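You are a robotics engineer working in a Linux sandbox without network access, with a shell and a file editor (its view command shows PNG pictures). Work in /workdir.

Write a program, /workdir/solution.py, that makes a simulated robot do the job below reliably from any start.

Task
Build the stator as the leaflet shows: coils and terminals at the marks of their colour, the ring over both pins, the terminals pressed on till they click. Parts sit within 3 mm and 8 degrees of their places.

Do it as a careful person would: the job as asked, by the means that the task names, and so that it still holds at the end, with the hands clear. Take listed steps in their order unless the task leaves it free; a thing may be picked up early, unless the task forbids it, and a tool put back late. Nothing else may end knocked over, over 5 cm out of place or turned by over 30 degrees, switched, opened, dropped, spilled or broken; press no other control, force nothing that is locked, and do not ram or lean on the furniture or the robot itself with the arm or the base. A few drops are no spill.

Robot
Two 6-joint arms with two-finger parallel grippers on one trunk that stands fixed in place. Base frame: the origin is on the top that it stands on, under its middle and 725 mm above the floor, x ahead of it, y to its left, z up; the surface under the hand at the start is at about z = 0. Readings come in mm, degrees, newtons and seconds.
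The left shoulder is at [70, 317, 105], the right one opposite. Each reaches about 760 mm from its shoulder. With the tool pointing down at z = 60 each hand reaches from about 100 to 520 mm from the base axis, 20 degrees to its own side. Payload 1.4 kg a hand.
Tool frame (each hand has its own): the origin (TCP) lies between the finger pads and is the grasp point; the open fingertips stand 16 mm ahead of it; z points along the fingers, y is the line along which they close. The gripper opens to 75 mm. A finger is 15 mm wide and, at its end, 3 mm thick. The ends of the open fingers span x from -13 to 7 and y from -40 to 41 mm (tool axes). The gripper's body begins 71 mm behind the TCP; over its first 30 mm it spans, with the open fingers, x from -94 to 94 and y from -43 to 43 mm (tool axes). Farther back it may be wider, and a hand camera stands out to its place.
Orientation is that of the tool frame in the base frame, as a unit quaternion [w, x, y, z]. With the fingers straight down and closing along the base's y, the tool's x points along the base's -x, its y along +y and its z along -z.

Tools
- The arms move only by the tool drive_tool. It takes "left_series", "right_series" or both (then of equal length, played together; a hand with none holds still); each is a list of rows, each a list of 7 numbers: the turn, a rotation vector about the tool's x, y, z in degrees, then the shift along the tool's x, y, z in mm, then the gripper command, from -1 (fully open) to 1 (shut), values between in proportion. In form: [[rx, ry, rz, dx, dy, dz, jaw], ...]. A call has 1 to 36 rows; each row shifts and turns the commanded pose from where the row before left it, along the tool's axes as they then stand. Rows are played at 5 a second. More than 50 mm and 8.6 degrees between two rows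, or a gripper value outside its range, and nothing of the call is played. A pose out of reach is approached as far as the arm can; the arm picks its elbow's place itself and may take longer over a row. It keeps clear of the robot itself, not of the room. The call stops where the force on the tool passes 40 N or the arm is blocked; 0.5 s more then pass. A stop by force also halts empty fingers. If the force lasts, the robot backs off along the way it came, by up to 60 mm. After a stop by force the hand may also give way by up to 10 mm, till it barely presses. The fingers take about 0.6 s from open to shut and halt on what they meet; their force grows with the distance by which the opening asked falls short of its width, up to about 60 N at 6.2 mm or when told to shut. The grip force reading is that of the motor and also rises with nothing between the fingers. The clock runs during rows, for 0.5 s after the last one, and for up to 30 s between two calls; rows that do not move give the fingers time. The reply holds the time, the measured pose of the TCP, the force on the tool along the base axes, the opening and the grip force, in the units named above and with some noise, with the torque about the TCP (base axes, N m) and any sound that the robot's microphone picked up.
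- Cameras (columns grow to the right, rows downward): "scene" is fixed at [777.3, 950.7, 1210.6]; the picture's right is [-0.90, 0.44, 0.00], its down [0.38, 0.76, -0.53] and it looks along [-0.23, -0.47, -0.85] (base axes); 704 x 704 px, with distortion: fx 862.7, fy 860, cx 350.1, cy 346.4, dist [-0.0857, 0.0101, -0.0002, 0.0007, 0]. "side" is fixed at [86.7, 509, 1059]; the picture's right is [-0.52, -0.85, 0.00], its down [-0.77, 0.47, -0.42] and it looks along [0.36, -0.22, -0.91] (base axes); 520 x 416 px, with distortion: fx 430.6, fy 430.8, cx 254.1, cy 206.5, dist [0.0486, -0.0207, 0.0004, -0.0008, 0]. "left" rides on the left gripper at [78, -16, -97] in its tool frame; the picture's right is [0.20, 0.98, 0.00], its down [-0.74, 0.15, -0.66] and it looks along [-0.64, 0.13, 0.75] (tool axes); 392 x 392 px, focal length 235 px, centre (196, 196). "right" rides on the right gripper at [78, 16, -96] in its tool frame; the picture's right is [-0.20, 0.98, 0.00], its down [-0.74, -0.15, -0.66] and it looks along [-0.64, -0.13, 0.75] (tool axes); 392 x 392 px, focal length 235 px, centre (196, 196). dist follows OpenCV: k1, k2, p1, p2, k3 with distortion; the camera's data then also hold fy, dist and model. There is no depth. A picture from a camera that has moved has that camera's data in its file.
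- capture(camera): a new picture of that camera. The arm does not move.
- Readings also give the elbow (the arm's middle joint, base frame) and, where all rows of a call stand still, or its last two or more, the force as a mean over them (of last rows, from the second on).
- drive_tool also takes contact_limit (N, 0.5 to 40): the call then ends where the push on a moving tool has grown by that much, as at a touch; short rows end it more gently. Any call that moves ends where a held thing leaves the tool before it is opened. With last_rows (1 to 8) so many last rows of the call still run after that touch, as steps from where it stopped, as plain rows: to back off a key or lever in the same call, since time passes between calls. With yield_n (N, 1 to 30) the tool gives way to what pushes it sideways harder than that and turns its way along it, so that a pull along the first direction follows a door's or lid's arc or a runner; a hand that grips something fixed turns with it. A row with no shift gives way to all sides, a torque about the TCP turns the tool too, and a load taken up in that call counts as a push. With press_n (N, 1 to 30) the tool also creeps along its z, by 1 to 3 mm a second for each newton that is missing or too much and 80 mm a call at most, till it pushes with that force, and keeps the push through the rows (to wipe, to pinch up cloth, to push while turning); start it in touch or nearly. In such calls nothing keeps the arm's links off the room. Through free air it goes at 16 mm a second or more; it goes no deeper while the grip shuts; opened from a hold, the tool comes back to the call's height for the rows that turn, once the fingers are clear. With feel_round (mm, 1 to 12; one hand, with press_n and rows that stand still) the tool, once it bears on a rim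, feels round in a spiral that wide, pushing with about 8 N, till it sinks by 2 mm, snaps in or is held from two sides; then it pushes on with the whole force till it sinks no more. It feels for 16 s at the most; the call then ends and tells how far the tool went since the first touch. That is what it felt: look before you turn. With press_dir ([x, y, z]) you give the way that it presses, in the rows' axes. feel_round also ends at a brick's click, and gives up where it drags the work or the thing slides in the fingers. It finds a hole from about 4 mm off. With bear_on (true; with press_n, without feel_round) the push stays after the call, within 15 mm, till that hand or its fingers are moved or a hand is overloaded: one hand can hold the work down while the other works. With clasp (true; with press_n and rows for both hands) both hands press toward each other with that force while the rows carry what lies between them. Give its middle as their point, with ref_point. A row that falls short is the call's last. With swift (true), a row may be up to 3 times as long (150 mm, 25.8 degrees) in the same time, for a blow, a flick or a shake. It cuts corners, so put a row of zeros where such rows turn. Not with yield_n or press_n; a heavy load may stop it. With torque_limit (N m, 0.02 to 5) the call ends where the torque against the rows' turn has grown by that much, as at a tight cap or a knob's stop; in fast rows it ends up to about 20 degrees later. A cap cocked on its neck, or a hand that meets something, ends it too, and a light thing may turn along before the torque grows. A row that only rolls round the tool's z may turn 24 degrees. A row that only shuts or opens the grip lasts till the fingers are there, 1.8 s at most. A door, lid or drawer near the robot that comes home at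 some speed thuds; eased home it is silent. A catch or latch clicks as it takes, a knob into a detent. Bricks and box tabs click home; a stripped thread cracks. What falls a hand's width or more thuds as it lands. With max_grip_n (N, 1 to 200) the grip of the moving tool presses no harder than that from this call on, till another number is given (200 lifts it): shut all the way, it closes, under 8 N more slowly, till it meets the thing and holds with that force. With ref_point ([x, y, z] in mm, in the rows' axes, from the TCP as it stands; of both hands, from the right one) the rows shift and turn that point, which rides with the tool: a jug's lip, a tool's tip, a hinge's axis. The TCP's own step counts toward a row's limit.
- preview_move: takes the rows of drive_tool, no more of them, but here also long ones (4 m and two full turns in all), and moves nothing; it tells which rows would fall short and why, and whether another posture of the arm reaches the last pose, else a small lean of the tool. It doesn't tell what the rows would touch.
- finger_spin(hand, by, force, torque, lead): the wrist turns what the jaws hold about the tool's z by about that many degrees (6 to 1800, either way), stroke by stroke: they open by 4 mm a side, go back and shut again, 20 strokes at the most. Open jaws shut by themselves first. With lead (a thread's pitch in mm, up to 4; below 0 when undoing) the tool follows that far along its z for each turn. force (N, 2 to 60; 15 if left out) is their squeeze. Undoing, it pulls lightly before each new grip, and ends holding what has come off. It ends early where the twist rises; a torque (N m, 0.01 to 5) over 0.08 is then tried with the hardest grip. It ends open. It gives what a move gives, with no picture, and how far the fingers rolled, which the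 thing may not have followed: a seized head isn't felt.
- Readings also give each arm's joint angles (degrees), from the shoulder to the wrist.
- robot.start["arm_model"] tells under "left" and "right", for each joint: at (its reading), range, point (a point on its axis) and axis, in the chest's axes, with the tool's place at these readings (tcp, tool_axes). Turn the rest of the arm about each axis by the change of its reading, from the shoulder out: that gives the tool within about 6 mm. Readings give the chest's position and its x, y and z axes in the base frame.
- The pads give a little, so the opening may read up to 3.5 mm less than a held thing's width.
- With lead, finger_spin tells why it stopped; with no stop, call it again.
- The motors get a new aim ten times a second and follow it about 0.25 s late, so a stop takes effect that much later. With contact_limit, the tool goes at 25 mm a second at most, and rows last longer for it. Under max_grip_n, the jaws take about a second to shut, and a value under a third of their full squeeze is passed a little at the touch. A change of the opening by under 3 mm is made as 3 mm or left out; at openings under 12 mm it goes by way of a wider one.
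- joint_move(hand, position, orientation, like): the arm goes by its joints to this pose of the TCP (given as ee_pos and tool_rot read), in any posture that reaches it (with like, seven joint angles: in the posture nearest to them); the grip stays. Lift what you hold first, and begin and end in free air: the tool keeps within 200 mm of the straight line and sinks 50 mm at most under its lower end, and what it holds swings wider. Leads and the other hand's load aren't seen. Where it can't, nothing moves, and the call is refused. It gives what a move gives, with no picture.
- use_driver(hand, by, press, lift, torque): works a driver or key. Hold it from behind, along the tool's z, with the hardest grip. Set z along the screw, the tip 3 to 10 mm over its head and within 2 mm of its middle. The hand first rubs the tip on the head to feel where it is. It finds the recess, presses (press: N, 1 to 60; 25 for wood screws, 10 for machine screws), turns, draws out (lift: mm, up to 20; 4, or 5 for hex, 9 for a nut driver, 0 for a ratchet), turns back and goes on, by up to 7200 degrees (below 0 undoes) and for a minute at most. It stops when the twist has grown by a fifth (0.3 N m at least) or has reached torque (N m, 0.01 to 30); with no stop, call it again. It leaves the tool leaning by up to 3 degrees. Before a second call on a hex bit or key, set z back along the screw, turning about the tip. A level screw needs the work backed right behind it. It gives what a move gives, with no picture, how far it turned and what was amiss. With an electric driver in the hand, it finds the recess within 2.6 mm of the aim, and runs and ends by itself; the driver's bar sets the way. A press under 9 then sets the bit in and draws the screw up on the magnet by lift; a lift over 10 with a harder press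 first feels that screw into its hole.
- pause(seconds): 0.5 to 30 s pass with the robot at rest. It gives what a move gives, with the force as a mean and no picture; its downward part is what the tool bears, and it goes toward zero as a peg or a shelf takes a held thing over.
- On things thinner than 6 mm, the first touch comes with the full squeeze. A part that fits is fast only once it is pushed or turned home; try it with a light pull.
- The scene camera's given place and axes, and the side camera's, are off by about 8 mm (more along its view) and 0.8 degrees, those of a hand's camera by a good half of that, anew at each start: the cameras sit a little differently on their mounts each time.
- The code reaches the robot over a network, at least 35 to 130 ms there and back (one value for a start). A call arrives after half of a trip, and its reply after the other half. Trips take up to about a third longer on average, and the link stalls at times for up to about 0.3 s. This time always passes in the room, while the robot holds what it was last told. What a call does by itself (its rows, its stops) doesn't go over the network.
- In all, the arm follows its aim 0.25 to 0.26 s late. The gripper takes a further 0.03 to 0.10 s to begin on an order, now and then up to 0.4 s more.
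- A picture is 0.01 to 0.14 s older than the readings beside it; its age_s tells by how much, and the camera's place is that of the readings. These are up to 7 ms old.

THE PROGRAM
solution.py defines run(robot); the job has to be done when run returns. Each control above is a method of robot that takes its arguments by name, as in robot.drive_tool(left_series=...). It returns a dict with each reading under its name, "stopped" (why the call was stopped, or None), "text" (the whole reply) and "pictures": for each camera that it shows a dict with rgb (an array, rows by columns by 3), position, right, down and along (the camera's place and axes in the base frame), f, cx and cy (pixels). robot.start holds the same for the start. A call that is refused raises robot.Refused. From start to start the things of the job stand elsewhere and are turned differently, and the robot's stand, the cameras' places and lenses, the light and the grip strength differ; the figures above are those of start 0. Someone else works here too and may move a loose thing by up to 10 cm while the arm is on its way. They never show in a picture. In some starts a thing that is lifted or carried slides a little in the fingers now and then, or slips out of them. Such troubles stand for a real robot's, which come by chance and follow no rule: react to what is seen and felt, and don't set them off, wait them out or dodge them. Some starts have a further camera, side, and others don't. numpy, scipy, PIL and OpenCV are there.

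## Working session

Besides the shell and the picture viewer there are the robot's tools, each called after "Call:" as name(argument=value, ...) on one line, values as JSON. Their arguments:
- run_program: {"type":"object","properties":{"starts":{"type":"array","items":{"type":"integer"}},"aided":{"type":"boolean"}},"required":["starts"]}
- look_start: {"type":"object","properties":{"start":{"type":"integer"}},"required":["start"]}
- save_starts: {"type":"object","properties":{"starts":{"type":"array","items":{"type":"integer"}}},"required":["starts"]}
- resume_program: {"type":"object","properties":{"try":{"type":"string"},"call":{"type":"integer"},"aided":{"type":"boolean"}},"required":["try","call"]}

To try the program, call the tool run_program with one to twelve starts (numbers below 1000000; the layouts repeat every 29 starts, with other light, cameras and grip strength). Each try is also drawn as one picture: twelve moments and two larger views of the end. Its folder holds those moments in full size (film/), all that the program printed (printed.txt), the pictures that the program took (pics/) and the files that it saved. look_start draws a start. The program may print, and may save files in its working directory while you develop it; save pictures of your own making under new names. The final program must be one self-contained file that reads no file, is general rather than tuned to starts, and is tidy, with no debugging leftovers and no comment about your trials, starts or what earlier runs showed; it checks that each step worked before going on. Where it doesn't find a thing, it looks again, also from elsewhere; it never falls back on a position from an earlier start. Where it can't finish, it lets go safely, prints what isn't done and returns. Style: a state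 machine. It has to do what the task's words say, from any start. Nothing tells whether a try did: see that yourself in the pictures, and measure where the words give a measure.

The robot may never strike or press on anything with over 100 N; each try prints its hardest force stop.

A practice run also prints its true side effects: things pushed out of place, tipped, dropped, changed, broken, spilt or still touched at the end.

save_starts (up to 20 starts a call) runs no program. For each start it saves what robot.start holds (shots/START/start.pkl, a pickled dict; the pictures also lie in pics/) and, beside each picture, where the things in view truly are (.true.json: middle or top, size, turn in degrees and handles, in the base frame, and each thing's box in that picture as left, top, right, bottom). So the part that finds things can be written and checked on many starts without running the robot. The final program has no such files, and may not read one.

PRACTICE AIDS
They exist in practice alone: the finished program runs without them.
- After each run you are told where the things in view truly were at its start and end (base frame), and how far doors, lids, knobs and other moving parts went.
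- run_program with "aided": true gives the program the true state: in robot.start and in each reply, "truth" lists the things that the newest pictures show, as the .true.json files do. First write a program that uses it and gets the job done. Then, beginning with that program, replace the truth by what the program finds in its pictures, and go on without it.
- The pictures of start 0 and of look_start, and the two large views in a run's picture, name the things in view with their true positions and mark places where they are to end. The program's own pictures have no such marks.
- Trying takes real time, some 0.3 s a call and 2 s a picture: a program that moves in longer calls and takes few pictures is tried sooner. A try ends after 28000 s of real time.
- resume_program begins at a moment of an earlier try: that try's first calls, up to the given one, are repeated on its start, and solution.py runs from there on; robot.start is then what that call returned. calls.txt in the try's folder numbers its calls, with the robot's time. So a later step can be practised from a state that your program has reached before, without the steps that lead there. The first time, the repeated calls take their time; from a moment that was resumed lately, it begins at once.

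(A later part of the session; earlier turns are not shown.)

```bash
cd /workdir; cat src/j_*.py
```

```text
# ---------------------------------------------------------------------------------------------- moving and looking

WRISTS = np.array([turn(-lean * Y) @ turn(tilt * X) @ turn(roll * Z) @ FLIP for lean in range(-30, 61, 15)
                   for tilt in range(-40, 41, 20) for roll in range(-105, 106, 30)])
SIGHT = np.array([0, -0.28, 0.96])

# How far a part may lie from where it is thought to be in the fingers: shifts and turns in the tool's axes.
HOLD_SPREADS = {"coil": (2, 0.7, 2, 1.5, 6, 1.5), "terminal": (2, 0.7, 0.4, 0.7, 1.5, 0.7), "ring": (4, 2, 3, 3, 6, 4)}


class Trouble(Exception):
    """A step didn't work."""


class Worker:
    """An arm at the bench: it travels, looks, and takes and lets go of parts."""

    def __init__(self, arm, world):
        self.arm, self.world = arm, world
        self.held = None
        self.in_hand, self.hold_quality = np.eye(4), 0.0
        self.chance = np.random.default_rng(0)

    @property
    def load(self):
        return None if self.held is None else apply(self.in_hand, self.held.shape.edges[::12, 0])

    def drive(self, path, **options):
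        stopped = self.arm.drive(path, **options)
        if stopped:
            note("STOPPED", stopped[:110], self.arm.read("ft_force"))
        if self.held and (self.arm.width < 8 or "left the tool" in (stopped or "")):
            part, self.held = self.held, None
            part.pose = self.arm.pose @ self.in_hand
            self.world.lose(part)
            raise Trouble(f"the {part} has slipped out")
        return stopped

    def travel(self, goal):
        arm, obstacles = self.arm, Obstacles(self.world, self.held)
        if not slack(goal) > -1:
            raise Trouble("a pose is out of reach")
        arm.anchor()
        for leeway in (1, 1, 4, 8):
            path, barred = plan_path(arm, obstacles, goal, arm.span, self.load, leeway), len(arm.barred)
            if path and not self.drive(path + [goal]):
                return
            if path and len(arm.barred) == barred:
                raise Trouble("the arm was stopped on its way")
        raise Trouble("there is no clear way")

    def within_reach(self, pose):
        """The hand's pose, leaned about the foot of what it holds as little as keeps the joints off their stops."""
        points = apply(pose, front_points(self.arm.span, self.load) if self.held is None else self.load)
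        foot, axis = np.r_[points.mean(0)[:2], points[:, 2].min()], polar(1, bearing(pose[:3, 3] - self.arm.base) + 90)
        poses = np.array([shift(foot) @ turn(lean * axis) @ shift(-foot) @ pose for lean in sorted(range(-15, 16), key=abs)])
        return poses[np.minimum(slack(self.arm.joints_for(poses)), 1.5).argmax()]

    def travel_to(self, pose):
        self.travel(self.arm.joints_for(self.within_reach(pose)))

    def look(self):
        view = self.arm.look()
        if self.held:
            self.held.pose = view.hand @ self.in_hand
        return view

    def viewpoints(self, point, distance):
        """The clear postures in which the camera sees a point from that far, and how steeply it looks down in each."""
        arm, obstacles = self.arm, Obstacles(self.world, self.held)
        hands = shift(point) @ turn(bearing(point - arm.base) * Z) @ WRISTS @ shift(-apply(arm.eye, distance * SIGHT))
        joints, towards = arm.joints_for(hands), (hands @ arm.eye)[:, :3, 3] - point
        keep = (slack(joints) > 3) & (towards[:, 2] > 0.3 * distance) & (flying_height(arm, joints, arm.span, self.load) > CRUISE)
        if keep.any():
            sight_line = apply(arm.eye, np.linspace(20, distance - 70, 12)[:, None] * SIGHT)
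            keep[keep] = ((travel_depths(arm, obstacles, joints[keep], arm.span, self.load).max(-1) < 0)
                          & (obstacles.depth(hands[keep], sight_line, 2) < 0))
        return joints[keep], towards[keep, 2] / distance

    def look_at(self, point, distance, anew=False):
        """Takes a picture of a point, or of the nearest that can be, from about that far; anew, from another side than now."""
        if not self.held:
            self.arm.open_to(70)
        options, handy = [], self.arm.base * [1, 1, 0] + polar(320, bearing(point - self.arm.base), point[2])
        for target in np.linspace(point, handy, 7):
            for factor in (0.75, 1, 1.25, 1.55, 1.9) * (not options):
                for joints, steepness in zip(*self.viewpoints(target, factor * distance)):
                    way = abs(norm(joints - self.arm.aim) - 130 * anew) / (30 if anew else 80)
                    options.append((joints, way + 8 * (1 - steepness) + 4 * abs(np.log(factor)) + self.chance.uniform(0, 0.6)))
        if not options:
            raise Trouble("the camera can't get there")
        self.travel(min(options, key=lambda option: option[1])[0])
        return self.look()

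    def see_housing(self, view, sigma=(8, 8, 8, 2, 2, 2), reaches=(5, 3, 2, 1.5)):
        """The housing's pose by a view, or None."""
        view = view.among([(part.shape, part.pose) for part in self.world.parts])
        guess = self.world.housing
        for search in (False, True):
            if search:
                pose = find_housing(view, guess[:2, 3] - 170, guess[:2, 3] + 170)[1]
                guess = pose @ turn(180 * Z) if pose[:3, 0] @ guess[:3, 0] < 0 else pose
                sigma, reaches = (15, 15, 15, 4, 4, 4), (7, 5, 3, 2, 1.5)
            pose, share, length = fit_pose([(view, housing_shape())], guess, sigma, reaches)
            if share > 0.3 and length > 150 and colour_agreement(view, housing_shape(), pose) > 0.4:
                return pose
        return None

    def see_ring(self, view, housing):
        """The pose of the ring on the housing by a view; it has some play on its pins."""
        ring = Part("ring", RED, housing @ shift(COIL_TOP * Z))
        terminals = [(part.shape, part.pose) for part in self.world.parts if part.kind == "terminal"]
        found = refined(view.among(terminals), ring, (1, 1, 1, 0.5, 0.5, 1), (3, 2, 1.5))
        return found.pose if found.sure else ring.pose

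    def learn(self, view, housing):
        """Takes a sighting of the housing into the arm's calibration."""
        self.arm.sightings.append((view.joints, inverse(view.pose) @ housing))
        self.world.housing = self.arm.calibrate(self.world.housing)
        self.arm.placed(view)

    def line(self, pose, mm=12, shake=False, **options):
        """Moves the hand straight to a pose. Returns why it stopped early, or None."""
        arm, pose = self.arm, self.within_reach(pose)
        start = arm.hand_pose(arm.aim)
        count = int(norm(pose[:3, 3] - start[:3, 3]) / mm) + 1
        path = list(arm.joints_for(np.array([between(start, pose, (row + 1) / count) for row in range(count)])))
        if not slack(np.array(path)).min() > -2:
            raise Trouble("a pose is out of reach")
        return self.drive(path[:-1] + shaken(path[-1]) if shake else path, **options)

    def lift(self, height, **options):
        """Moves the hand straight up or down, as far as the arm allows."""
        arm = self.arm
        steps = np.linspace(0, height, int(abs(height) / 8) + 2)[1:]
        path = arm.joints_for(np.array([raised(arm.hand_pose(arm.aim), step) for step in steps]))
        self.drive(list(itertools.takewhile(lambda joints: slack(joints) > -1, path)) or [arm.aim], **options)

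    def settle(self, pose, tolerance=0.9):
        """Brings the hand to a pose in free air, as closely as the joints' friction allows."""
        arm, pose = self.arm, self.within_reach(pose)
        for _ in range(3):
            if self.line(pose, shake=True):
                raise Trouble("the hand was stopped")
            arm.aim, arm.adrift = arm.aim + 0.8 * (arm.joints - arm.aim), True
            note("  settle", difference(arm.pose, pose))
            if norm(difference(arm.pose, pose)[:3] * [1, 1, 0.5]) < tolerance:
                break

    def lower(self, pose):
        """Lowers the hand to a pose, and makes up for what it falls short."""
        aim = pose
        for _ in range(3):
            stopped = self.line(aim, 6, contact_limit=10)
            gap = difference(pose, self.arm.pose)[:3]
            note("  lower", -gap, self.arm.read("ft_force"))
            if stopped and gap[2] < -4.5:
                raise Trouble("something is under the fingers")
            if stopped or norm(gap * [0.6, 0.6, 1]) < 1.1:
                break
            aim = shift(gap) @ aim

    def inspect(self, view, part):
        self.world.observe(view, part)
        if part not in self.world.parts:
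            raise Trouble(f"the {part} isn't where it was")

    def look_closely(self, part):
        self.inspect(self.look_at(part.place, 125 + 1.5 * part.shape.radius, anew=part.failures % 3 == 2), part)

    def hover(self, part, goals):
        """Brings the open hand over a part until the plan for it stands. Returns the move, or None if there is none."""
        arm, move = self.arm, None
        for attempt in range(6):
            move = plan_move(self.world, arm, part, goals, favourite=move and move.grasp)
            if move is None:
                return None
            gap = difference(raised(move.hand, HOVER), arm.hand_pose(arm.aim))
            note("take", part, part.place, part.pose[2, :3], bearing(part.pose[:3, 0]), part.quality, part.evidence, "grasp", grasps_of(part.kind).index(move.grasp), move.goal, move.cost, gap)
            if attempt and norm(gap[:3]) < 12 and norm(gap[3:]) < 14:
                return move
            arm.open_to(move.grasp.opening + 16)
            self.travel_to(raised(move.hand, HOVER))
            self.inspect(self.look(), part)
        raise Trouble(f"the {part} can't be made out")

    def take(self, part, move):
        """Grips a part from the hover and lifts it."""
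        arm, grasp = self.arm, move.grasp
        arm.open_to(grasp.opening)
        self.settle(raised(move.hand, 18), 2.5)
        self.lower(move.hand)
        arm.grip(0)
        note("shut", arm.width, arm.read("grasp_force"), arm.read("ft_force"))
        if not -4.5 < arm.width - grasp.width < 2.5:
            self.let_go(grasp.opening)
            raise Trouble(f"the {part} isn't gripped")
        gap = apply(inverse(arm.pose), move.hand[:3, 3]) * [1, 0, 1]
        self.held, self.in_hand, self.hold_quality = part, shift(gap) @ inverse(grasp.pose), 0.0
        self.lift(HOVER + 8)
        self.check_hold(self.look())
        note("in hand", difference(self.in_hand, inverse(grasp.pose)))

    def check_hold(self, view):
        """Measures how the held part lies in the hand; if it has slid or swung about the fingertips, it is sought more widely."""
        part, own = self.held, view.moved(inverse(view.hand))

        def fitted(pose, spread=1.0):
            return refined(own, replace(part, pose=pose), spread * np.array(HOLD_SPREADS[part.kind]), (6, 4, 2.5, 1.5))

        found = fitted(self.in_hand)
        turned = right_way_round(own, found, found)
        if turned.pose[:3, 2] @ found.pose[:3, 2] < 0:
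            self.in_hand, part.evidence, found = turned.pose, turned.evidence, fitted(turned.pose)
            note("FLIPPED", part.evidence)
        slides = [turn(angle * Y) for angle in (15, -15, 32, -32)] + [shift(5 * way) for way in (Z, X, -X)]
        slides += [turn(angle * Z) for angle in (4, -4, 8, -8) if part.kind == "ring"]
        for slide in slides:
            other = fitted(shift(10 * Z) @ slide @ shift(-10 * Z) @ self.in_hand, 1.5)
            found = other if other.quality > max(1.3 * found.quality + 10, 0.55 * self.hold_quality) else found
        note("hold", found.quality, difference(found.pose, self.in_hand), self.arm.width)
        if found.quality:
            self.in_hand, self.hold_quality = found.pose, max(self.hold_quality, found.quality)
        part.pose = view.hand @ self.in_hand

    def correct_range(self, height):
        """Where a touch has told the held part's height, shifts it there along the camera's line of sight."""
        hand = self.arm.pose
        ray = self.in_hand[:3, 3] - self.arm.eye[:3, 3]
        gap = np.clip(height - (hand @ self.in_hand)[2, 3], -6, 6)
        self.in_hand = shift(ray * gap / (hand[2, :3] @ ray)) @ self.in_hand

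    def drag(self, part):
        """Rakes a part away from where it can't be gripped."""
        arm = self.arm
        arm.open_to(0)
        for attempt in range(2):
            plan = plan_drag(self.world, arm, part)
            if plan is None:
                raise Trouble(f"there is no way to take the {part}")
            hand, stroke = plan
            note("drag", part, part.place, stroke, hand[:3, 3], arm.joints_for(hand))
            self.travel_to(raised(hand, HOVER))
            if not attempt:
                self.inspect(self.look(), part)
        self.settle(raised(hand, 22), 2.5)
        stopped = self.line(raised(hand, -3), 3, contact_limit=5)
        note("  down", stopped, difference(arm.pose, hand))
        self.line(shift(stroke) @ arm.hand_pose(arm.aim), 5, contact_limit=20)
        note("  raked", difference(arm.pose, hand), arm.read("ft_force"))
        self.line(shift(-4 * stroke / norm(stroke) + 4 * Z) @ arm.hand_pose(arm.aim))
        self.lift(HOVER)
        part.pose, part.detail = shift(stroke) @ part.pose, 0.0

    def push_down(self, point, force):
        """Presses on a point with the nearly shut fingertips."""
        arm, obstacles = self.arm, Obstacles(self.world)
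        hands = shift(point) @ spin(2, np.arange(0, 360, 15.0)) @ FLIP @ shift([-0.6, 0, -16])
        joints = arm.joints_for(hands)
        depths = np.where(slack(joints) > 4, arm_depth(arm, obstacles, np.nan_to_num(joints), 7, 1).clip(-10), np.inf)
        hand = hands[(depths + norm(np.nan_to_num(joints) - arm.aim, axis=1) / 50).argmin()]
        arm.open_to(7)
        self.travel_to(raised(hand, 30))
        self.settle(raised(hand, 12))
        self.line(raised(hand, 1), 4, contact_limit=5)
        self.press(force, 12)
        note("pushed", difference(arm.pose, hand), arm.clicks)
        self.lift(HOVER + 8)

    def carry(self, pose, **options):
        """Moves the held part straight to a pose."""
        return self.line(pose @ inverse(self.in_hand), **options)

    def press(self, force, rows, **options):
        """Presses straight down, for as long as that many rows take."""
        arm = self.arm
        self.drive([arm.aim] * rows, press_n=force, press_dir=(-arm.pose[2, :3]).tolist(), **options)

    def let_go(self, width):
        """Opens the fingers and lifts them clear."""
        arm = self.arm
        if self.held:
            self.held.pose, self.held = arm.pose @ self.in_hand, None
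        arm.grip(width)
        self.lift(HOVER)
```

```bash
cd /workdir; cat src/k_*.py
```

```text
# ---------------------------------------------------------------------------------------------- the job

STEPS = [("coil", colour, 4) for colour in COLOURS] + [("ring", RED, 1)] + [("terminal", colour, 1) for colour in (YELLOW, RED, BLUE)]
PATIENCE = 30


class Job:
    """The state machine. Each state is a method that returns the next one, and a Trouble in any leads to recover."""

    def __init__(self, robot):
        self.robot = robot
        self.world = World()
        self.arms = [Arm(robot, side) for side in ("left", "right")]
        self.arm = self.worker = None
        self.cameras, self.views = {}, []
        self.places = {}
        self.part = self.move = None
        self.promise = np.ones(self.world.cells.shape[:2])
        self.most_placed = self.effort = self.pushes = 0
        self.coils_checked = False

    def run(self, state=None):
        """The effort counts the steps since the job last got on; where it passes the patience, the job is given up."""
        state = state or self.fold_arms
        while state:
            note("STATE", state.__name__)
            try:
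                state = state()
            except (Trouble, self.robot.Refused) as trouble:
                print(f"Trouble: {trouble}.")
                state = self.recover if self.world.leaflet is not None else self.fold_arms
                self.effort += 1 if self.world.leaflet is not None else 12
                if self.effort > PATIENCE + 4:
                    state = self.give_up

    # ------------------------------------------------------------------ getting to know the bench

    def fold_arms(self):
        for arm in self.arms:
            arm.drive([np.array([arm.aim[0], *FOLDS[0], 0, arm.aim[5]])])
        return self.find_bench

    def fixed_view(self, name, pose=None, bodies=()):
        return View(self.robot.capture(camera=name)["pictures"][name], pose, bodies)

    def find_bench(self):
        """Finds the housing roughly, gives the work to the nearer arm and swings the other away."""
        world = self.world
        views = {name: self.fixed_view(name) for name in ("scene", "side") if name in self.robot.start["pictures"]}
        found = {name: find_housing(view) for name, view in views.items()}
        score, world.housing = max(found.values(), key=lambda item: item[0])
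        for swing, arm in itertools.product((0, -40, 40, -80), self.arms):
            if score < 4:
                arm.drive([np.array([swing * np.sign(arm.base[1]), *FOLDS[0], 0, 0])] * 2)
                score, world.housing = max((score, world.housing), find_housing(arm.look()), key=lambda item: item[0])
        note("housing", score, [item[0] for item in found.values()], world.housing[:3, 3])
        self.cameras = {name: (views[name], pose if norm(pose[:3, 3] - world.housing[:3, 3]) < 60 else None) for name, (_, pose) in found.items()}
        self.arm, idle = sorted(self.arms, key=lambda arm: norm(arm.base - world.housing[:3, 3]))
        idle.drive([np.array([50 * np.sign(idle.base[1]), *FOLDS[0], 0, 0])])
        world.stand, world.idle_arm = self.arm.base, idle_blocks(idle)
        self.worker = Worker(self.arm, world)
        return self.overview

    def overview(self):
        """Looks at the housing from high up, and finds the leaflet beyond it."""
        world, worker, arm = self.world, self.worker, self.arm
        middle, outward = world.housing[:3, 3], bearing(world.housing[:3, 3] - arm.base)
        for point, distance in ((middle, 320), *((middle + polar(150, outward + side, 60), 420) for side in (40, -40))):
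            with suppress(Trouble):
                self.views.append(worker.look_at(point, distance))
                housing = worker.see_housing(self.views[-1])
                if housing is not None:
                    worker.learn(self.views[-1], housing)
        if not arm.sightings:
            raise Trouble("the housing isn't found")
        for view, housing in self.cameras.values():
            if housing is not None:
                view.pose = shift(world.housing[:3, 3] - housing[:3, 3]) @ view.pose
        fixed = [view for view, housing in self.cameras.values() if housing is not None]
        score, leaflet = find_leaflet([arm.placed(view) for view in self.views] + fixed, world.housing)
        note("leaflet", score, leaflet[:3, 3], bearing(leaflet[:3, 0]))
        world.leaflet = leaflet
        return self.calibrate

    def calibrate(self):
        """Looks at the housing in many postures, to learn where the readings lead, where the fingers are and where the pins are."""
        world, worker, arm = self.world, self.worker, self.arm
        views, pins = [], np.zeros(2)
        for distance, width in zip((240, 240, 200, 200, 170, 170, 170, 200, 170), itertools.cycle((20, 55, 32, 10, 70))):
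            arm.open_to(width)
            joints, steepness = worker.viewpoints(apply(world.housing, RIM * Z), distance)
            joints = joints[steepness > 0.6]
            if not len(joints):
                continue
            known = np.array([sighting[0] for sighting in arm.sightings] + [arm.aim])
            novelty = norm((joints[:, None] - known) * [1, 1, 1, 1, 1.5, 0.7], axis=-1).min(1)
            with suppress(Trouble):
                worker.travel(joints[(novelty - norm(joints - arm.aim, axis=1) / 8).argmax()])
            views.append(worker.look())
            housing = worker.see_housing(views[-1])
            if housing is not None:
                shots = [(views[-1].among([(housing_shape(), housing)]), pins_shape())]
                pins += [fit_pose(shots, housing @ turn(yaw * Z), [0.3] * 6, (2,))[1] for yaw in (0, 180)]
                worker.learn(views[-1], housing)
        if pins[1] > pins[0]:
            world.housing = world.housing @ turn(180 * Z)
            arm.sightings = [(joints, seen @ turn(180 * Z)) for joints, seen in arm.sightings]
        share = arm.calibrate_fingers(views)
        note("calibrated", len(arm.sightings), pins, share, arm.errors, difference(arm.eye, arm.mount), world.housing[:3, 3])
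        for view in self.views + views:
            world.observe(arm.placed(view))
        self.views = []
        return self.survey

    def wanting(self, kind, colour, placed=False):
        """How many parts of a sort aren't yet known for sure, or aren't yet placed."""
        needed = next((step[2] for step in STEPS if step[:2] == (kind, colour)), 0)
        return needed - sum((part.kind, part.colour) == (kind, colour) and (part.placed if placed else part.sure) for part in self.world.parts)

    def all_known(self):
        return all(self.wanting(kind, colour) <= 0 for kind, colour, _ in STEPS)

    def near(self, place, radius):
        return np.exp(-(norm(self.world.cells[..., :2] - place[:2], axis=-1) / radius) ** 2)

    def hints(self):
        """For each cell of the bench, how likely a missing part is there: near where one was lost, or at a speck of colour."""
        world = self.world
        hints = 0.02 * self.near(world.housing[:3, 3], 500)
        for name, (first, _) in self.cameras.items():
            view = self.fixed_view(name, first.pose, world.bodies() + [(labels_shape(), world.housing)])
            tints = view.likeness[..., :3].sum(-1) * view.uncovered()
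            specks = tints * (cv2.dilate(cv2.blur(tints, (41, 41)), np.ones((41, 41))) < 0.4)
            specks, green = (sample(image, view.project(world.cells + 15 * Z)) for image in
                             (cv2.GaussianBlur(specks, (0, 0), 3), cv2.blur(view.likeness[..., TABLE], (5, 5))))
            hints += specks * cv2.erode(cv2.dilate(np.uint8(green > 0.6), np.ones((25, 25))), np.ones((27, 27)))
        hints = hints * self.promise + sum(0.1 * self.near(place, 110) for place in world.lost)
        return hints * ramp(norm(world.cells - self.arm.base, axis=-1), 950, 600) * ramp(norm(world.cells - world.housing[:3, 3], axis=-1), 800, 500)

    def survey(self):
        """Looks wherever the top hasn't been seen well lately, until all parts are known."""
        world = self.world
        hints, fresh = self.hints(), 1
        for _ in range(14):
            if self.all_known():
                break
            doubts = sum(0.2 * self.near(part.place, 30) for part in world.parts if not part.sure)
            merit = cv2.GaussianBlur((hints + doubts) * fresh * ramp(world.detail, 0.9, 0.6), (0, 0), 7)
            point = world.cells.reshape(-1, 3)[merit.argmax()]
            fresh *= 1 - 0.9 * self.near(point, 110)
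            self.promise *= 1 - 0.5 * self.near(point, 110)
            with suppress(Trouble):
                world.observe(self.worker.look_at(point, 230))
            note("survey", point, len(world.parts), sum(part.sure for part in world.parts))
        if self.all_known():
            world.parts = [part for part in world.parts if part.sure]
        world.lost = []
        return self.choose

    def search(self):
        """Starts the survey anew, because a part isn't where it was."""
        self.world.detail[:] = 0
        self.effort += 4
        return self.survey

    # ------------------------------------------------------------------ fetching

    def free_places(self, kind, colour):
        """Where a part of this sort may go, as poses in the housing's frame."""
        if kind == "coil":
            taken = [self.slot_of(place) for part, place in self.places.items() if part.placed and part.kind == "coil"]
            return np.array([slot_pose(slot) for slot in range(12) if slot_colour(slot) == colour and slot not in taken])
        ring = shift(COIL_TOP * Z)
        return ring[None] if kind == "ring" else ring @ post_pose(colour) @ spin(2, np.arange(0, 360, 15.0))

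    @staticmethod
    def slot_of(place):
        return round(bearing(place[:3, 3]) / 30) % 12

    def release_poses(self, part):
        """A coil is let go a little above its place, since the fingers have no room lower down."""
        return raised(self.world.housing, 4 * (part.kind == "coil")) @ self.free_places(part.kind, part.colour)

    def choose(self):
        """Picks the next part in the leaflet's order, the handiest of its sort."""
        world = self.world
        placed = sum(part.placed for part in world.parts)
        if placed > self.most_placed:
            self.most_placed, self.effort = placed, 0
        if self.effort > PATIENCE:
            return self.give_up
        if self.all_known():
            world.lost = []
        for kind, colour, _ in STEPS:
            if kind != "coil" and not self.coils_checked:
                return self.check_coils
            if self.wanting(kind, colour, placed=True) > 0:
                parts = [part for part in world.loose(kind, colour) if part.sure or part.failures < 2]
                if not parts or world.lost:
                    return self.search
                moves = [plan_move(world, self.arm, part, self.release_poses(part), False) for part in parts]
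                costs = [(move.cost if move else 20) + 10 * part.failures + 50 * (not part.sure) for move, part in zip(moves, parts)]
                self.part = parts[np.argmin(costs)]
                return self.fetch
        return self.check_all

    def fetch(self):
        worker, part = self.worker, self.part
        self.move, self.effort = None, self.effort + 1
        if part.detail < 1 or not part.sure:
            sort = str(part)
            worker.look_closely(part)
            if str(part) != sort:
                return self.choose
        self.move = worker.hover(part, self.release_poses(part))
        if self.move is None:
            worker.drag(part)
            return self.choose
        worker.take(part, self.move)
        if self.move.goal is None:
            return self.set_down
        self.places[part] = self.free_places(part.kind, part.colour)[self.move.goal]
        self.pushes = 0
        return {"coil": self.insert_coil, "ring": self.lay_ring, "terminal": self.fit_terminal}[part.kind]

    def set_down(self):
        """Sets the held part down on the bench, to take it again with a better grasp."""
        worker, arm, part, move = self.worker, self.arm, self.part, self.move
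        worker.travel_to(raised(move.pose, HOVER) @ inverse(worker.in_hand))
        worker.check_hold(worker.look())
        stopped = worker.carry(raised(move.pose, 9), contact_limit=12) or worker.carry(raised(move.pose, -5), mm=3, contact_limit=5)
        note("set down", bool(stopped), difference(arm.pose @ worker.in_hand, move.pose), arm.read("ft_force"))
        worker.let_go(move.grasp.opening)
        arm.grip(move.grasp.opening + 16)
        worker.inspect(worker.look(), part)
        return self.choose

    # ------------------------------------------------------------------ fitting

    def aim(self):
        """Measures the held part and the housing in one picture. Returns the part's place as this posture has it."""
        worker = self.worker
        view = worker.look()
        worker.check_hold(view)
        housing = worker.see_housing(view, (4, 4, 4, 1, 1, 1))
        if housing is None:
            raise Trouble("the housing can't be made out")
        note("housing", difference(housing, self.world.housing))
        place = housing @ self.places[self.part]
        if self.part.kind == "terminal":
            place = worker.see_ring(view, housing) @ shift(-COIL_TOP * Z) @ self.places[self.part]
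            place = place @ turn(bearing((inverse(place) @ self.part.pose)[:3, 0]) * Z)
        hand = raised(place, 5) @ inverse(worker.in_hand)
        if angle_between(hand[:3, 2], -Z) > 24 or not slack(self.arm.joints_for(hand)) > 0:
            raise Trouble(f"the {self.part} has turned in the fingers")
        return place

    def bring_over(self, height):
        """Carries the held part to that height over its place. Returns the place."""
        worker = self.worker
        worker.travel_to(raised(self.world.housing @ self.places[self.part], height) @ inverse(worker.in_hand))
        return self.aim()

    def line_up(self, place, height):
        """Holds the part just over its place, as exactly as picture and joints allow. Returns the place."""
        self.worker.settle(raised(place, height + 1) @ inverse(self.worker.in_hand), 2)
        place = self.aim()
        if norm(self.offset(place)[:2]) > 0.9 or norm(self.offset(place)[3:]) * self.part.shape.radius > 50:
            self.worker.settle(raised(place, height) @ inverse(self.worker.in_hand))
        note("lined up", self.offset(place))
        return place

    def offset(self, place):
        """How far the held part lies from a place by the readings, in that place's axes."""
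        return difference(inverse(place) @ self.arm.pose @ self.worker.in_hand, np.eye(4))

    def slide_in(self, place, clear, down, enough):
        """Lowers the held part from the height clear to the height down; where it stops over enough, it feels for the way in."""
        worker = self.worker
        for attempt in range(4):
            place = self.line_up(place, clear)
            worker.carry(raised(place, down), mm=4, contact_limit=8)
            note("in", self.offset(place))
            if self.offset(place)[2] > enough:
                worker.press(5, 6)
                note("leant", self.offset(place))
            if self.offset(place)[2] > enough and self.part.kind == "terminal" and not attempt:
                worker.correct_range(place[2, 3] + SOCKET_DEPTH)
            elif self.offset(place)[2] > enough:
                worker.press(8, 2, feel_round=3 + attempt)
                note("felt", self.offset(place))
            if self.offset(place)[2] < enough:
                return
            worker.lift(clear + 4 - self.offset(place)[2])
        raise Trouble(f"the {self.part} doesn't go in")

    def insert_coil(self):
        """Lowers the coil between its neighbours a little farther out, where the gap is wider, and then into its slot."""
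        worker, slot = self.worker, self.slot_of(self.places[self.part])
        place = self.bring_over(72)
        if any(part.placed and abs(wrap(30 * (self.slot_of(other) - slot))) == 30 for part, other in self.places.items()):
            worker.settle(place @ shift([4, 0, 56]) @ inverse(worker.in_hand), 1.3)
            if worker.carry(place @ shift([4, 0, 42]), mm=4, contact_limit=10) and self.offset(place)[2] > 47:
                raise Trouble(f"the {self.part} meets its neighbour")
        self.slide_in(place, 34, 4, 16)
        worker.let_go(self.move.grasp.width + 5)
        return self.check_seat

    def lay_ring(self):
        self.slide_in(self.bring_over(34), 18, -3, 6)
        self.worker.let_go(self.move.grasp.width + 8)
        return self.check_seat

    def fit_terminal(self):
        worker, arm = self.worker, self.arm
        clicks, place = arm.clicks, self.bring_over(36)
        self.slide_in(place, 16, -1, 6)
        for force in (15, 25, 30):
            if arm.clicks == clicks:
                worker.press(force, 8)
                note("pressed", self.offset(place), arm.clicks - clicks)
        self.part.clicked = arm.clicks > clicks
        worker.let_go(self.move.grasp.width + 8)
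        return self.check_seat

    # ------------------------------------------------------------------ checking

    def measure(self, views, part):
        """The part as views of the housing show it at or over its place, or None."""
        world, place = self.world, self.world.housing @ self.places[part]
        sigma = (2, 2, 5, 2, 2, 2) if part.kind == "ring" else (0.5, 0.5, 5, 2, 2, 2)
        lifts = (0, 4, 9, 16, 24, 30) if part.kind == "coil" else (0, 4, 9, 14)
        fits = [refined(view.among(world.bodies(part)), replace(part, pose=raised(place, lift)), sigma, (3, 2, 1.5))
                for view in views for lift in lifts]
        if part.kind == "ring":
            fits += [seek_ring(view.among(world.bodies(part)), place) for view in views]
        best = max(fits, key=lambda fit: fit.quality, default=None)
        note("MEASURE", part, best and difference(inverse(place) @ best.pose, np.eye(4)), [round(fit.quality) for fit in fits])
        return best if best and best.quality else None

    def housing_views(self, *views):
        """The views that show the housing, placed by it."""
        found = [(view, self.worker.see_housing(view, (4, 4, 4, 1, 1, 1))) for view in views]
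        return [view.moved(self.world.housing @ inverse(housing)) for view, housing in found if housing is not None]

    def judge(self, part, found, too_high):
        """Takes a measured part as placed, has it pushed home, or gives it back to the loose ones. Returns the next state."""
        world, place = self.world, self.world.housing @ self.places[part]
        self.part, part.placed, part.detail = part, False, 0.0
        if found is None:
            world.lose(part)
            return self.search
        part.pose = found.pose
        offset = difference(inverse(place) @ found.pose, np.eye(4))
        lined_up = norm(offset[:2]) < 2.5 and norm(offset[3:5]) < 7 and (part.kind == "terminal" or abs(offset[5]) < 6)
        if part.kind == "terminal" and self.pushes and offset[2] < 1.5:
            part.clicked = part.clicked or self.pushes > 1
        if lined_up and offset[2] < too_high and (part.clicked or part.kind != "terminal"):
            part.pose, part.placed, part.sure = place, True, True
        elif lined_up and offset[2] < {"coil": 26, "ring": 10, "terminal": 10}[part.kind] and self.pushes < 3:
            return self.push_home
        else:
            part.failures += 1
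        return self.choose

    def check_seat(self):
        """Looks whether the part that was let go sits in its place, from elsewhere too if it doesn't seem so."""
        worker, part = self.worker, self.part
        place = self.world.housing @ self.places[part]
        part.pose = place
        found = self.measure(self.housing_views(worker.look()), part)
        if found is None or norm(found.place - place[:3, 3]) > 3:
            found = self.measure(self.housing_views(worker.look_at(place[:3, 3], 170)), part)
        return self.judge(part, found, 3)

    def push_home(self):
        worker, part = self.worker, self.part
        self.pushes += 1
        clicks = self.arm.clicks
        points = {"coil": [[1, 0, 25.5]], "terminal": [[0, 0, 14]], "ring": [polar(54, -75, RING_TOP - COIL_TOP)]}[part.kind]
        worker.push_down(apply(part.pose, points[0]), 30 if part.kind == "terminal" else 12)
        part.clicked = part.clicked or self.arm.clicks > clicks
        return self.check_seat

    def check_parts(self, parts, too_high):
        """Measures placed parts from two sides. Returns the next state if one of them isn't home."""
        self.effort += 3
        middle = apply(self.world.housing, COIL_TOP * Z)
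        views = self.housing_views(self.worker.look_at(middle, 190), self.worker.look_at(middle, 190, anew=True))
        for part in parts:
            found = self.measure(views, part)
            if found is None or norm(found.place - part.place) > too_high:
                self.part, self.pushes = part, 0
                return self.check_seat
        return None

    def check_coils(self):
        state = self.check_parts([part for part in self.world.parts if part.placed], 3)
        self.coils_checked = state is None
        return state or self.choose

    def check_all(self):
        return self.check_parts([part for part in self.world.parts if part.placed and part.kind != "coil"], 3) or self.finish

    # ------------------------------------------------------------------ trouble and the end

    def recover(self):
        """Lifts the hand clear, and sets aside what it holds."""
        worker, arm, part = self.worker, self.arm, self.part
        if part and not part.placed:
            part.detail, part.failures = 0.0, part.failures + 1
            part.failed_grasps += (self.move.grasp,) if self.move else ()
        if arm.pose[2, 3] < 150:
            worker.lift(45)
        if part in self.places and part not in self.world.parts and norm(apply(inverse(self.world.housing), part.place)[:2]) < 80:
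            self.world.parts.append(part)
            return self.check_seat
        if not worker.held:
            return self.choose
        worker.check_hold(worker.look())
        self.move = plan_rest(self.world, arm, part, replace(self.move.grasp, pose=inverse(worker.in_hand)))
        return self.set_down if self.move else self.give_up

    def give_up(self):
        """Sets down what the hand still holds, and says what isn't done."""
        worker = self.worker
        with suppress(Trouble, self.robot.Refused):
            if worker and worker.held:
                worker.lift(-3 - flying_height(self.arm, self.arm.aim, self.arm.span, worker.load), contact_limit=5)
                worker.let_go(self.arm.width + 10)
        for kind, colour, _ in STEPS:
            if self.wanting(kind, colour, placed=True) > 0:
                print(f"Not done: {self.wanting(kind, colour, placed=True)} x {Part(kind, colour, None)} not in place.")
        if not any(self.wanting(kind, colour, placed=True) for kind, colour, _ in STEPS):
            print("Not done: the last look doesn't show all parts to be home.")
        return self.finish

    def finish(self):
        with suppress(Trouble, self.robot.Refused):
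            if self.worker:
                self.worker.travel(np.array([self.arm.aim[0], *FOLDS[0], 0, 0]))
        return None


def run(robot):
    Job(robot).run()
```

```bash
cd /workdir; cat dev/wrap.py dev/build.py dev/harness.py dev/ed.py dev/st.py dev/lg dev/rp.py dev/mp.py dev/pv.py dev/p1.py
```

```text
import sys;sys.path.insert(0,'/workdir/dev')
from harness import *
def run(robot): go(robot)
import glob,sys,re
def text(): return '\n\n'.join(open(f).read().rstrip()+'\n' for f in sorted(glob.glob('/workdir/src/*.py')))
def final():
    t=''.join(l for l in text().splitlines(True) if not l.lstrip().startswith('note('))
    return t
if __name__=='__main__': open('/workdir/solution.py','w').write(final())
"""dev wrapper: records calls, logs to file, pickles the job"""
import sys,time,pickle,traceback,builtins,os,glob
import S
from S import *
from rec import Rec,extra
def snapshot(job,name):
    keep=[(o,o.robot) for o in [job]+job.arms];views=(getattr(job,'views',None),)
    for o,_ in keep: o.robot=None
    job.views=[];cams=job.cameras;job.cameras={k:(copy.copy(v),h) for k,(v,h) in cams.items()}
    for v,_ in job.cameras.values(): v.__dict__.pop('likeness',None);v.rgb=None
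    pickle.dump(job,open(name,'wb'))
    for o,r in keep: o.robot=r
    job.views=views[0];job.cameras=cams
def _shape_reduce(s): return (tuple,())
def go(robot,body=None,resume=None):
    r=Rec(robot);f=open('log.txt','w');t0=time.time();base=resume[1] if resume else 0
    def pr(*a):
        tt=next((x[2]['time_s'] for x in r.log[::-1] if 'time_s' in x[2]),0)
        if a[0]=='STATE':
            if a[1] in('choose','fetch','set_down','insert_coil','lay_ring','fit_terminal'): snapshot(job,'snap_%d_%s.pkl'%(base+len(r.log)-1,a[1]))
            if a[1]=='choose': return
        builtins.print('[%d %.0fs p%d]'%(base+len(r.log)-1,tt,sum(x[0]=='capture' for x in r.log)),*['%.2f'%x if isinstance(x,(float,np.floating)) else np.array2string(x,precision=1) if isinstance(x,np.ndarray) and x.size<7 else x for x in a],file=f,flush=True)
    S.note=pr;S.print=lambda *a:pr('PRINT',*a);state=None
    if resume:
        job=pickle.load(open(glob.glob('/workdir/runs/%s*/snap_%d_%s.pkl'%resume)[0],'rb'))
        for o in [job]+job.arms: o.robot=r
        state=getattr(job,resume[2])
    else: job=S.Job(r)
    try: body(job,pr) if body else job.run(state)
    except BaseException: pr(traceback.format_exc())
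    finally:
        pr('end real %.0f cpu %.0f'%(time.time()-t0,time.process_time()));r.save();snapshot(job,'snap_end.pkl')
def sub(f,*pairs):
    import glob
    p=glob.glob('/workdir/src/'+f+'_*.py')[0];s=open(p).read()
    for a,b in zip(pairs[::2],pairs[1::2]):
        if isinstance(a,tuple):
            i=s.index(a[0]);j=s.index(a[1],i) if a[1] else len(s);s=s[:i]+b+s[j:]
        else:
            assert s.count(a)==1,(f,s.count(a),a);s=s.replace(a,b)
    open(p,'w').write(s)
"""st.py RUN : short account of each start"""
import sys,glob,re
for d in sorted(glob.glob(f'/workdir/runs/{sys.argv[1]}*')) if len(sys.argv)==2 else [x for a in sys.argv[1:] for x in glob.glob(f'/workdir/runs/{a}*')]:
    try: T=open(d+'/log.txt').read()
    except OSError: continue
    L=T.splitlines();c=lambda k:sum(k in l for l in L)
    print('==',d.split('/')[-1],L[-1][:70],'| fetch',c('STATE fetch'),'set_down',c('STATE set_down'),'drag',c('raked'),'felt',c('] felt'),'surveys',c('] survey'),'push',c('STATE push_home'),'barred',c('barred'))
    for l in L:
        if re.search(r'PRINT|Error|passed its limit|blocked|out of reach',l): print('  ',l[:150].replace('PRINT ','').replace('STOPPED ',''))
#!/bin/bash
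# lg RUN from to [exclude]
awk -F'[][ ]' -v a=$2 -v b=$3 '$2>=a && $2<=b' /workdir/runs/$1*/log.txt | grep -v -E "${4:-settle|lower|STATE fetch|] housing}" | sed 's/stopped in row/row/; s/: the force on the tool changed by as much as was asked; the commanded pose now l[ie]*//' | cut -c1-170
"""replay: job=at(run,call) runs the present code on the recorded replies, from the last snapshot before call"""
from viz import *
import S,pickle,glob,sys,re,os
from logs import sheet
from t2 import views
class Stop(BaseException): pass
class Fake:
    def __init__(s,L,i,end): s.L,s.i,s.end,s.start=L,i,end,L[0][2]
    Refused=type('R',(Exception,),{})
    def __getattr__(s,n):
        if n.startswith('_'): raise AttributeError(n)
        def g(**kw):
            if s.i>=s.end or s.i+1>=len(s.L): raise Stop
            s.i+=1;assert s.L[s.i][0]==n,(s.i,n,s.L[s.i][0]);return s.L[s.i][2]
        return g
def folder(run): return glob.glob(f'/workdir/runs/{run}*')[0]
_R={}
def rec(run):
    if run not in _R: _R[run]=pickle.load(open(folder(run)+'/rec.pkl','rb'))
    return _R[run]
def show(*a): print(*['%.2f'%x if isinstance(x,(float,np.floating)) else np.array2string(x,precision=1) if isinstance(x,np.ndarray) and x.size<7 else x for x in a])
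def at(run,call,verbose=False,first=None):
    L=rec(run);snaps=sorted((int(m[1]),m[2]!='choose',m[2],f) for f in glob.glob(folder(run)+'/snap_*_*.pkl') for m in [re.search(r'snap_(\d+)_(\w+)\.pkl',f)] if int(m[1])<=(call if first is None else first))
    S.note=show if verbose else lambda *a:None
    if snaps:
        i,_,st,f=snaps[-1];job=pickle.load(open(f,'rb'));r=Fake(L,i,call)
        for o in [job]+job.arms: o.robot=r
        st=getattr(job,st)
    else: job=S.Job(Fake(L,0,call));st=None
    try: job.run(st)
    except Stop: pass
    return job
def pcall(run,p): return [i for i,x in enumerate(rec(run)) if x[0]=='capture'][p-1]
def atp(run,p,after=True,**k):
    """job just after (or before) picture p was dealt with, and the view"""
    job=at(run,pcall(run,p)-(not after),**k);return job,views(job.arm,rec(run)[:pcall(run,p)+1])[p]
def parts(job):
    for p in job.world.parts: print('%-16s'%p,p.place.round(1),p.pose[2,:3].round(2),round(bearing(p.pose[:3,0])),'q%.0f d%.2f'%(p.quality,p.detail),'placed'*p.placed,p.failures or '')
def ov(job,v,s=2): return overlay(v,[(p.shape,p.pose) for p in job.world.parts]+[(housing_shape(),job.world.housing)],s)
def save(ims,cols=None,s=1):
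    if os.path.exists('/workdir/v/a.png'): os.remove('/workdir/v/a.png')
    sheet(ims,cols or len(ims),'/workdir/v/a.png',s)
def path_of(run,call):
    job=at(run,call-1);arm=job.arm;L=rec(run);rows=np.array(L[call][1][arm.side+'_series']);P=[tool_pose(arm.base,arm.aim)]
    for r in rows: P.append(P[-1]@shift(r[3:6])@turn(r[:3]))
    return job,solve_joints(arm.base,np.array(P))
def show_path(run,c,world=None):
    job,J=path_of(run,c);arm=job.arm;ob=Obstacles(world or job.world);r=rec(run)[c][2]
    print(c,r.get('stopped'),r[arm.side+'_ee_pos'],r[arm.side+'_joint angles'])
    for j in J:
        h=arm.hand_pose(j);w=round(arm.span)
        print(j.round(),h[:3,3].round(),h[:3,2].round(1),'tips',[round(float(ob.depth(h,tip_points(w),l))) for l in range(3)],'hand',[round(float(ob.depth(h,hand_points(w),l))) for l in range(4)],np.round(travel_depth(arm,ob,j,w)))
    return job
from rp import *
def snap(run,c,st='*'): 
    job=pickle.load(open(sorted(glob.glob(folder(run)+f'/snap_{c}_{st}.pkl' if c!='end' else folder(run)+'/snap_end.pkl'))[-1],'rb'));return job
def hmap(job,centre,r=300,but=(),marks=(),s=2):
    ob=Obstacles(job.world,*but);H=ob.maps[0]
    im=cv2.applyColorMap(np.uint8(np.clip(np.sqrt(H/120)*255,0,255)),cv2.COLORMAP_TURBO)[...,::-1].copy()
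    px=lambda p:tuple(((np.array(p[:2])-MAP_LOW)/2).astype(int).tolist())
    cv2.circle(im,px(job.arm.base),24,(255,255,255),1)
    for m in marks: cv2.circle(im,px(m),2,(255,255,255),-1)
    x,y=px(centre);R=r//2;im=cv2.copyMakeBorder(im,R,R,R,R,0)[y:y+2*R,x:x+2*R]
    return cv2.resize(im[::-1],None,None,s,s,0)
_snap=snap
def snap(*a):
    job=_snap(*a)
    for arm in job.arms:
        if len(arm.errors)==18: arm.errors=np.r_[arm.errors,0,0]
    return job
"""pv.py run i j k ... [scale] : sheet of captures"""
import sys,pickle,glob
from logs import sheet
def caps(run):
    L=pickle.load(open(glob.glob(f'/workdir/runs/{run}*/rec.pkl')[0],'rb'))
    return [list(r['pictures'].values())[0] for n,k,r in L if n=='capture']
if __name__=='__main__':
    C=caps(sys.argv[1]);ix=[]
    for a in sys.argv[3:]:
        ix+=list(range(int(a.split('-')[0]),min(len(C),int(a.split('-')[-1])+1)))
    s=float(sys.argv[2]);sheet([C[i-1]['rgb'] for i in ix],max(1,int(1600/392/s)),'/workdir/v/a.png',s,ix)
from viz import *
from logs import sheet
import truth,pickle,time,sys
W=pickle.load(open('W.pkl','rb'))
def world(i):
    s=truth.start(i)
    class R: start=s
    w=World();sc,H,_,_=max(W[i],key=lambda a:a[0]);_,H2,_,L=max(W[i],key=lambda a:a[2])
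    if (inverse(H)@L)[1,3]>0: H=H@turn(180*Z)
    w.housing=H;w.stand=np.zeros(3);w.leaflet=shift(H[:3,3]-H2[:3,3])@L
    arms=sorted((Arm(R,h) for h in('left','right')),key=lambda a:norm(a.base-H[:3,3]))
    o=arms[1];o.aim=np.array([50*np.sign(o.base[1]),*FOLDS[0],0,0]);w.idle_arm=idle_blocks(o)
    for t in truth.things(i):
        n=t['name'].split();k=n[-1]
        if k not in('coil','ring','terminal'): continue
        c=0 if k=='ring' else ['red','yellow','blue'].index(n[0]);p=Part(k,c,None);x=np.array(t['centre']);h=t['foot_top_z'][1]-t['foot_top_z'][0]
        if k=='ring': p.pose=shift([*x[:2],0])@turn(t['yaw']*Z)@shift([-7,0,0])@turn(180*Z)
        elif k=='terminal': p.pose=resting(p.shape,X if h<20 else Z,x,[t['yaw']])[0]
        else: p.pose=resting(p.shape,Z if h>45 else (-X if h>34 else [.26,.97,0]),x,[t['yaw']],max(0,t['foot_top_z'][0]))[0]
        w.parts.append(p)
    for c,(_,Hc,_,_) in zip(('scene','side'),W[i]):
        v=View(s['pictures'][c]);v.pose=shift(H[:3,3]-Hc[:3,3])@v.pose;v.focal=v.focal;v=v.among(w.bodies());w.map_ground(v)
    w.green=w.seen.copy()
    w.seen+=0.011*(w.seen<=0.01);w.green+=0.011*(w.seen<0.0115)
    return w,arms[0]
if __name__=='__main__':
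  for i in map(int,sys.argv[1:]) if sys.argv[1:] else range(29):
    w,a=world(i);t=time.time();out=[]
    for c in range(3):
        slots=[k for k in range(12) if slot_colour(k)==c]
        while slots and w.loose('coil',c):
            G=np.array([w.housing@slot_pose(k,4) for k in slots])
            M=[(plan_move(w,a,p,G,False),p) for p in w.loose('coil',c)];M=[m for m in M if m[0] and m[0].cost<5]
            m,p=min(M,key=lambda m:m[0].cost) if M else (plan_move(w,a,w.loose('coil',c)[0],G),w.loose('coil',c)[0])
            n=0
            while m and m.goal is None and n<4: out.append('s%.0f'%m.cost);p.pose=m.pose;m=plan_move(w,a,p,G);n+=1
            if not m or m.goal is None: out.append('FAIL(%d,%d r%d)'%(*p.place[:2],norm(p.place[:2]-a.base[:2])));k=slots.pop()
            else: k=slots.pop(m.goal);out.append('%.0f'%m.cost)
            p.pose=w.housing@slot_pose(k);p.placed=True
    ring=w.housing@shift(COIL_TOP*Z)
    for p in w.loose('ring')+sorted(w.loose('terminal'),key=lambda p:p.colour!=1):
        G=ring[None] if p.kind=='ring' else ring@post_pose(p.colour)@spin(2,np.arange(0,360,15.))
        m=plan_move(w,a,p,G);n=0;out.append('|')
        while not m and n<3:
            d=plan_drag(w,a,p);n+=1
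            if not d: break
            out.append('d%d,l%d,z%d'%(norm(d[1]),angle_between(d[0][:3,2],-Z),(d[0]@[.6,0,16,1])[2]));p.pose=shift(d[1])@p.pose;m=plan_move(w,a,p,G)
        n=0
        while m and m.goal is None and n<4: out.append('s%.0f'%m.cost);p.pose=m.pose if p.kind=='ring' or m.pose[2,2]<.5 else resting(p.shape,Z,m.pose[:3,3],[0])[0];m=plan_move(w,a,p,G);n+=1
        out.append('FAIL(r%d)'%norm(p.place[:2]-a.base[:2]) if not m or m.goal is None else '%.0f'%m.cost);p.pose=G[0];p.placed=True
    print(i,' '.join(out),'%.0fs'%(time.time()-t),flush=True)
```

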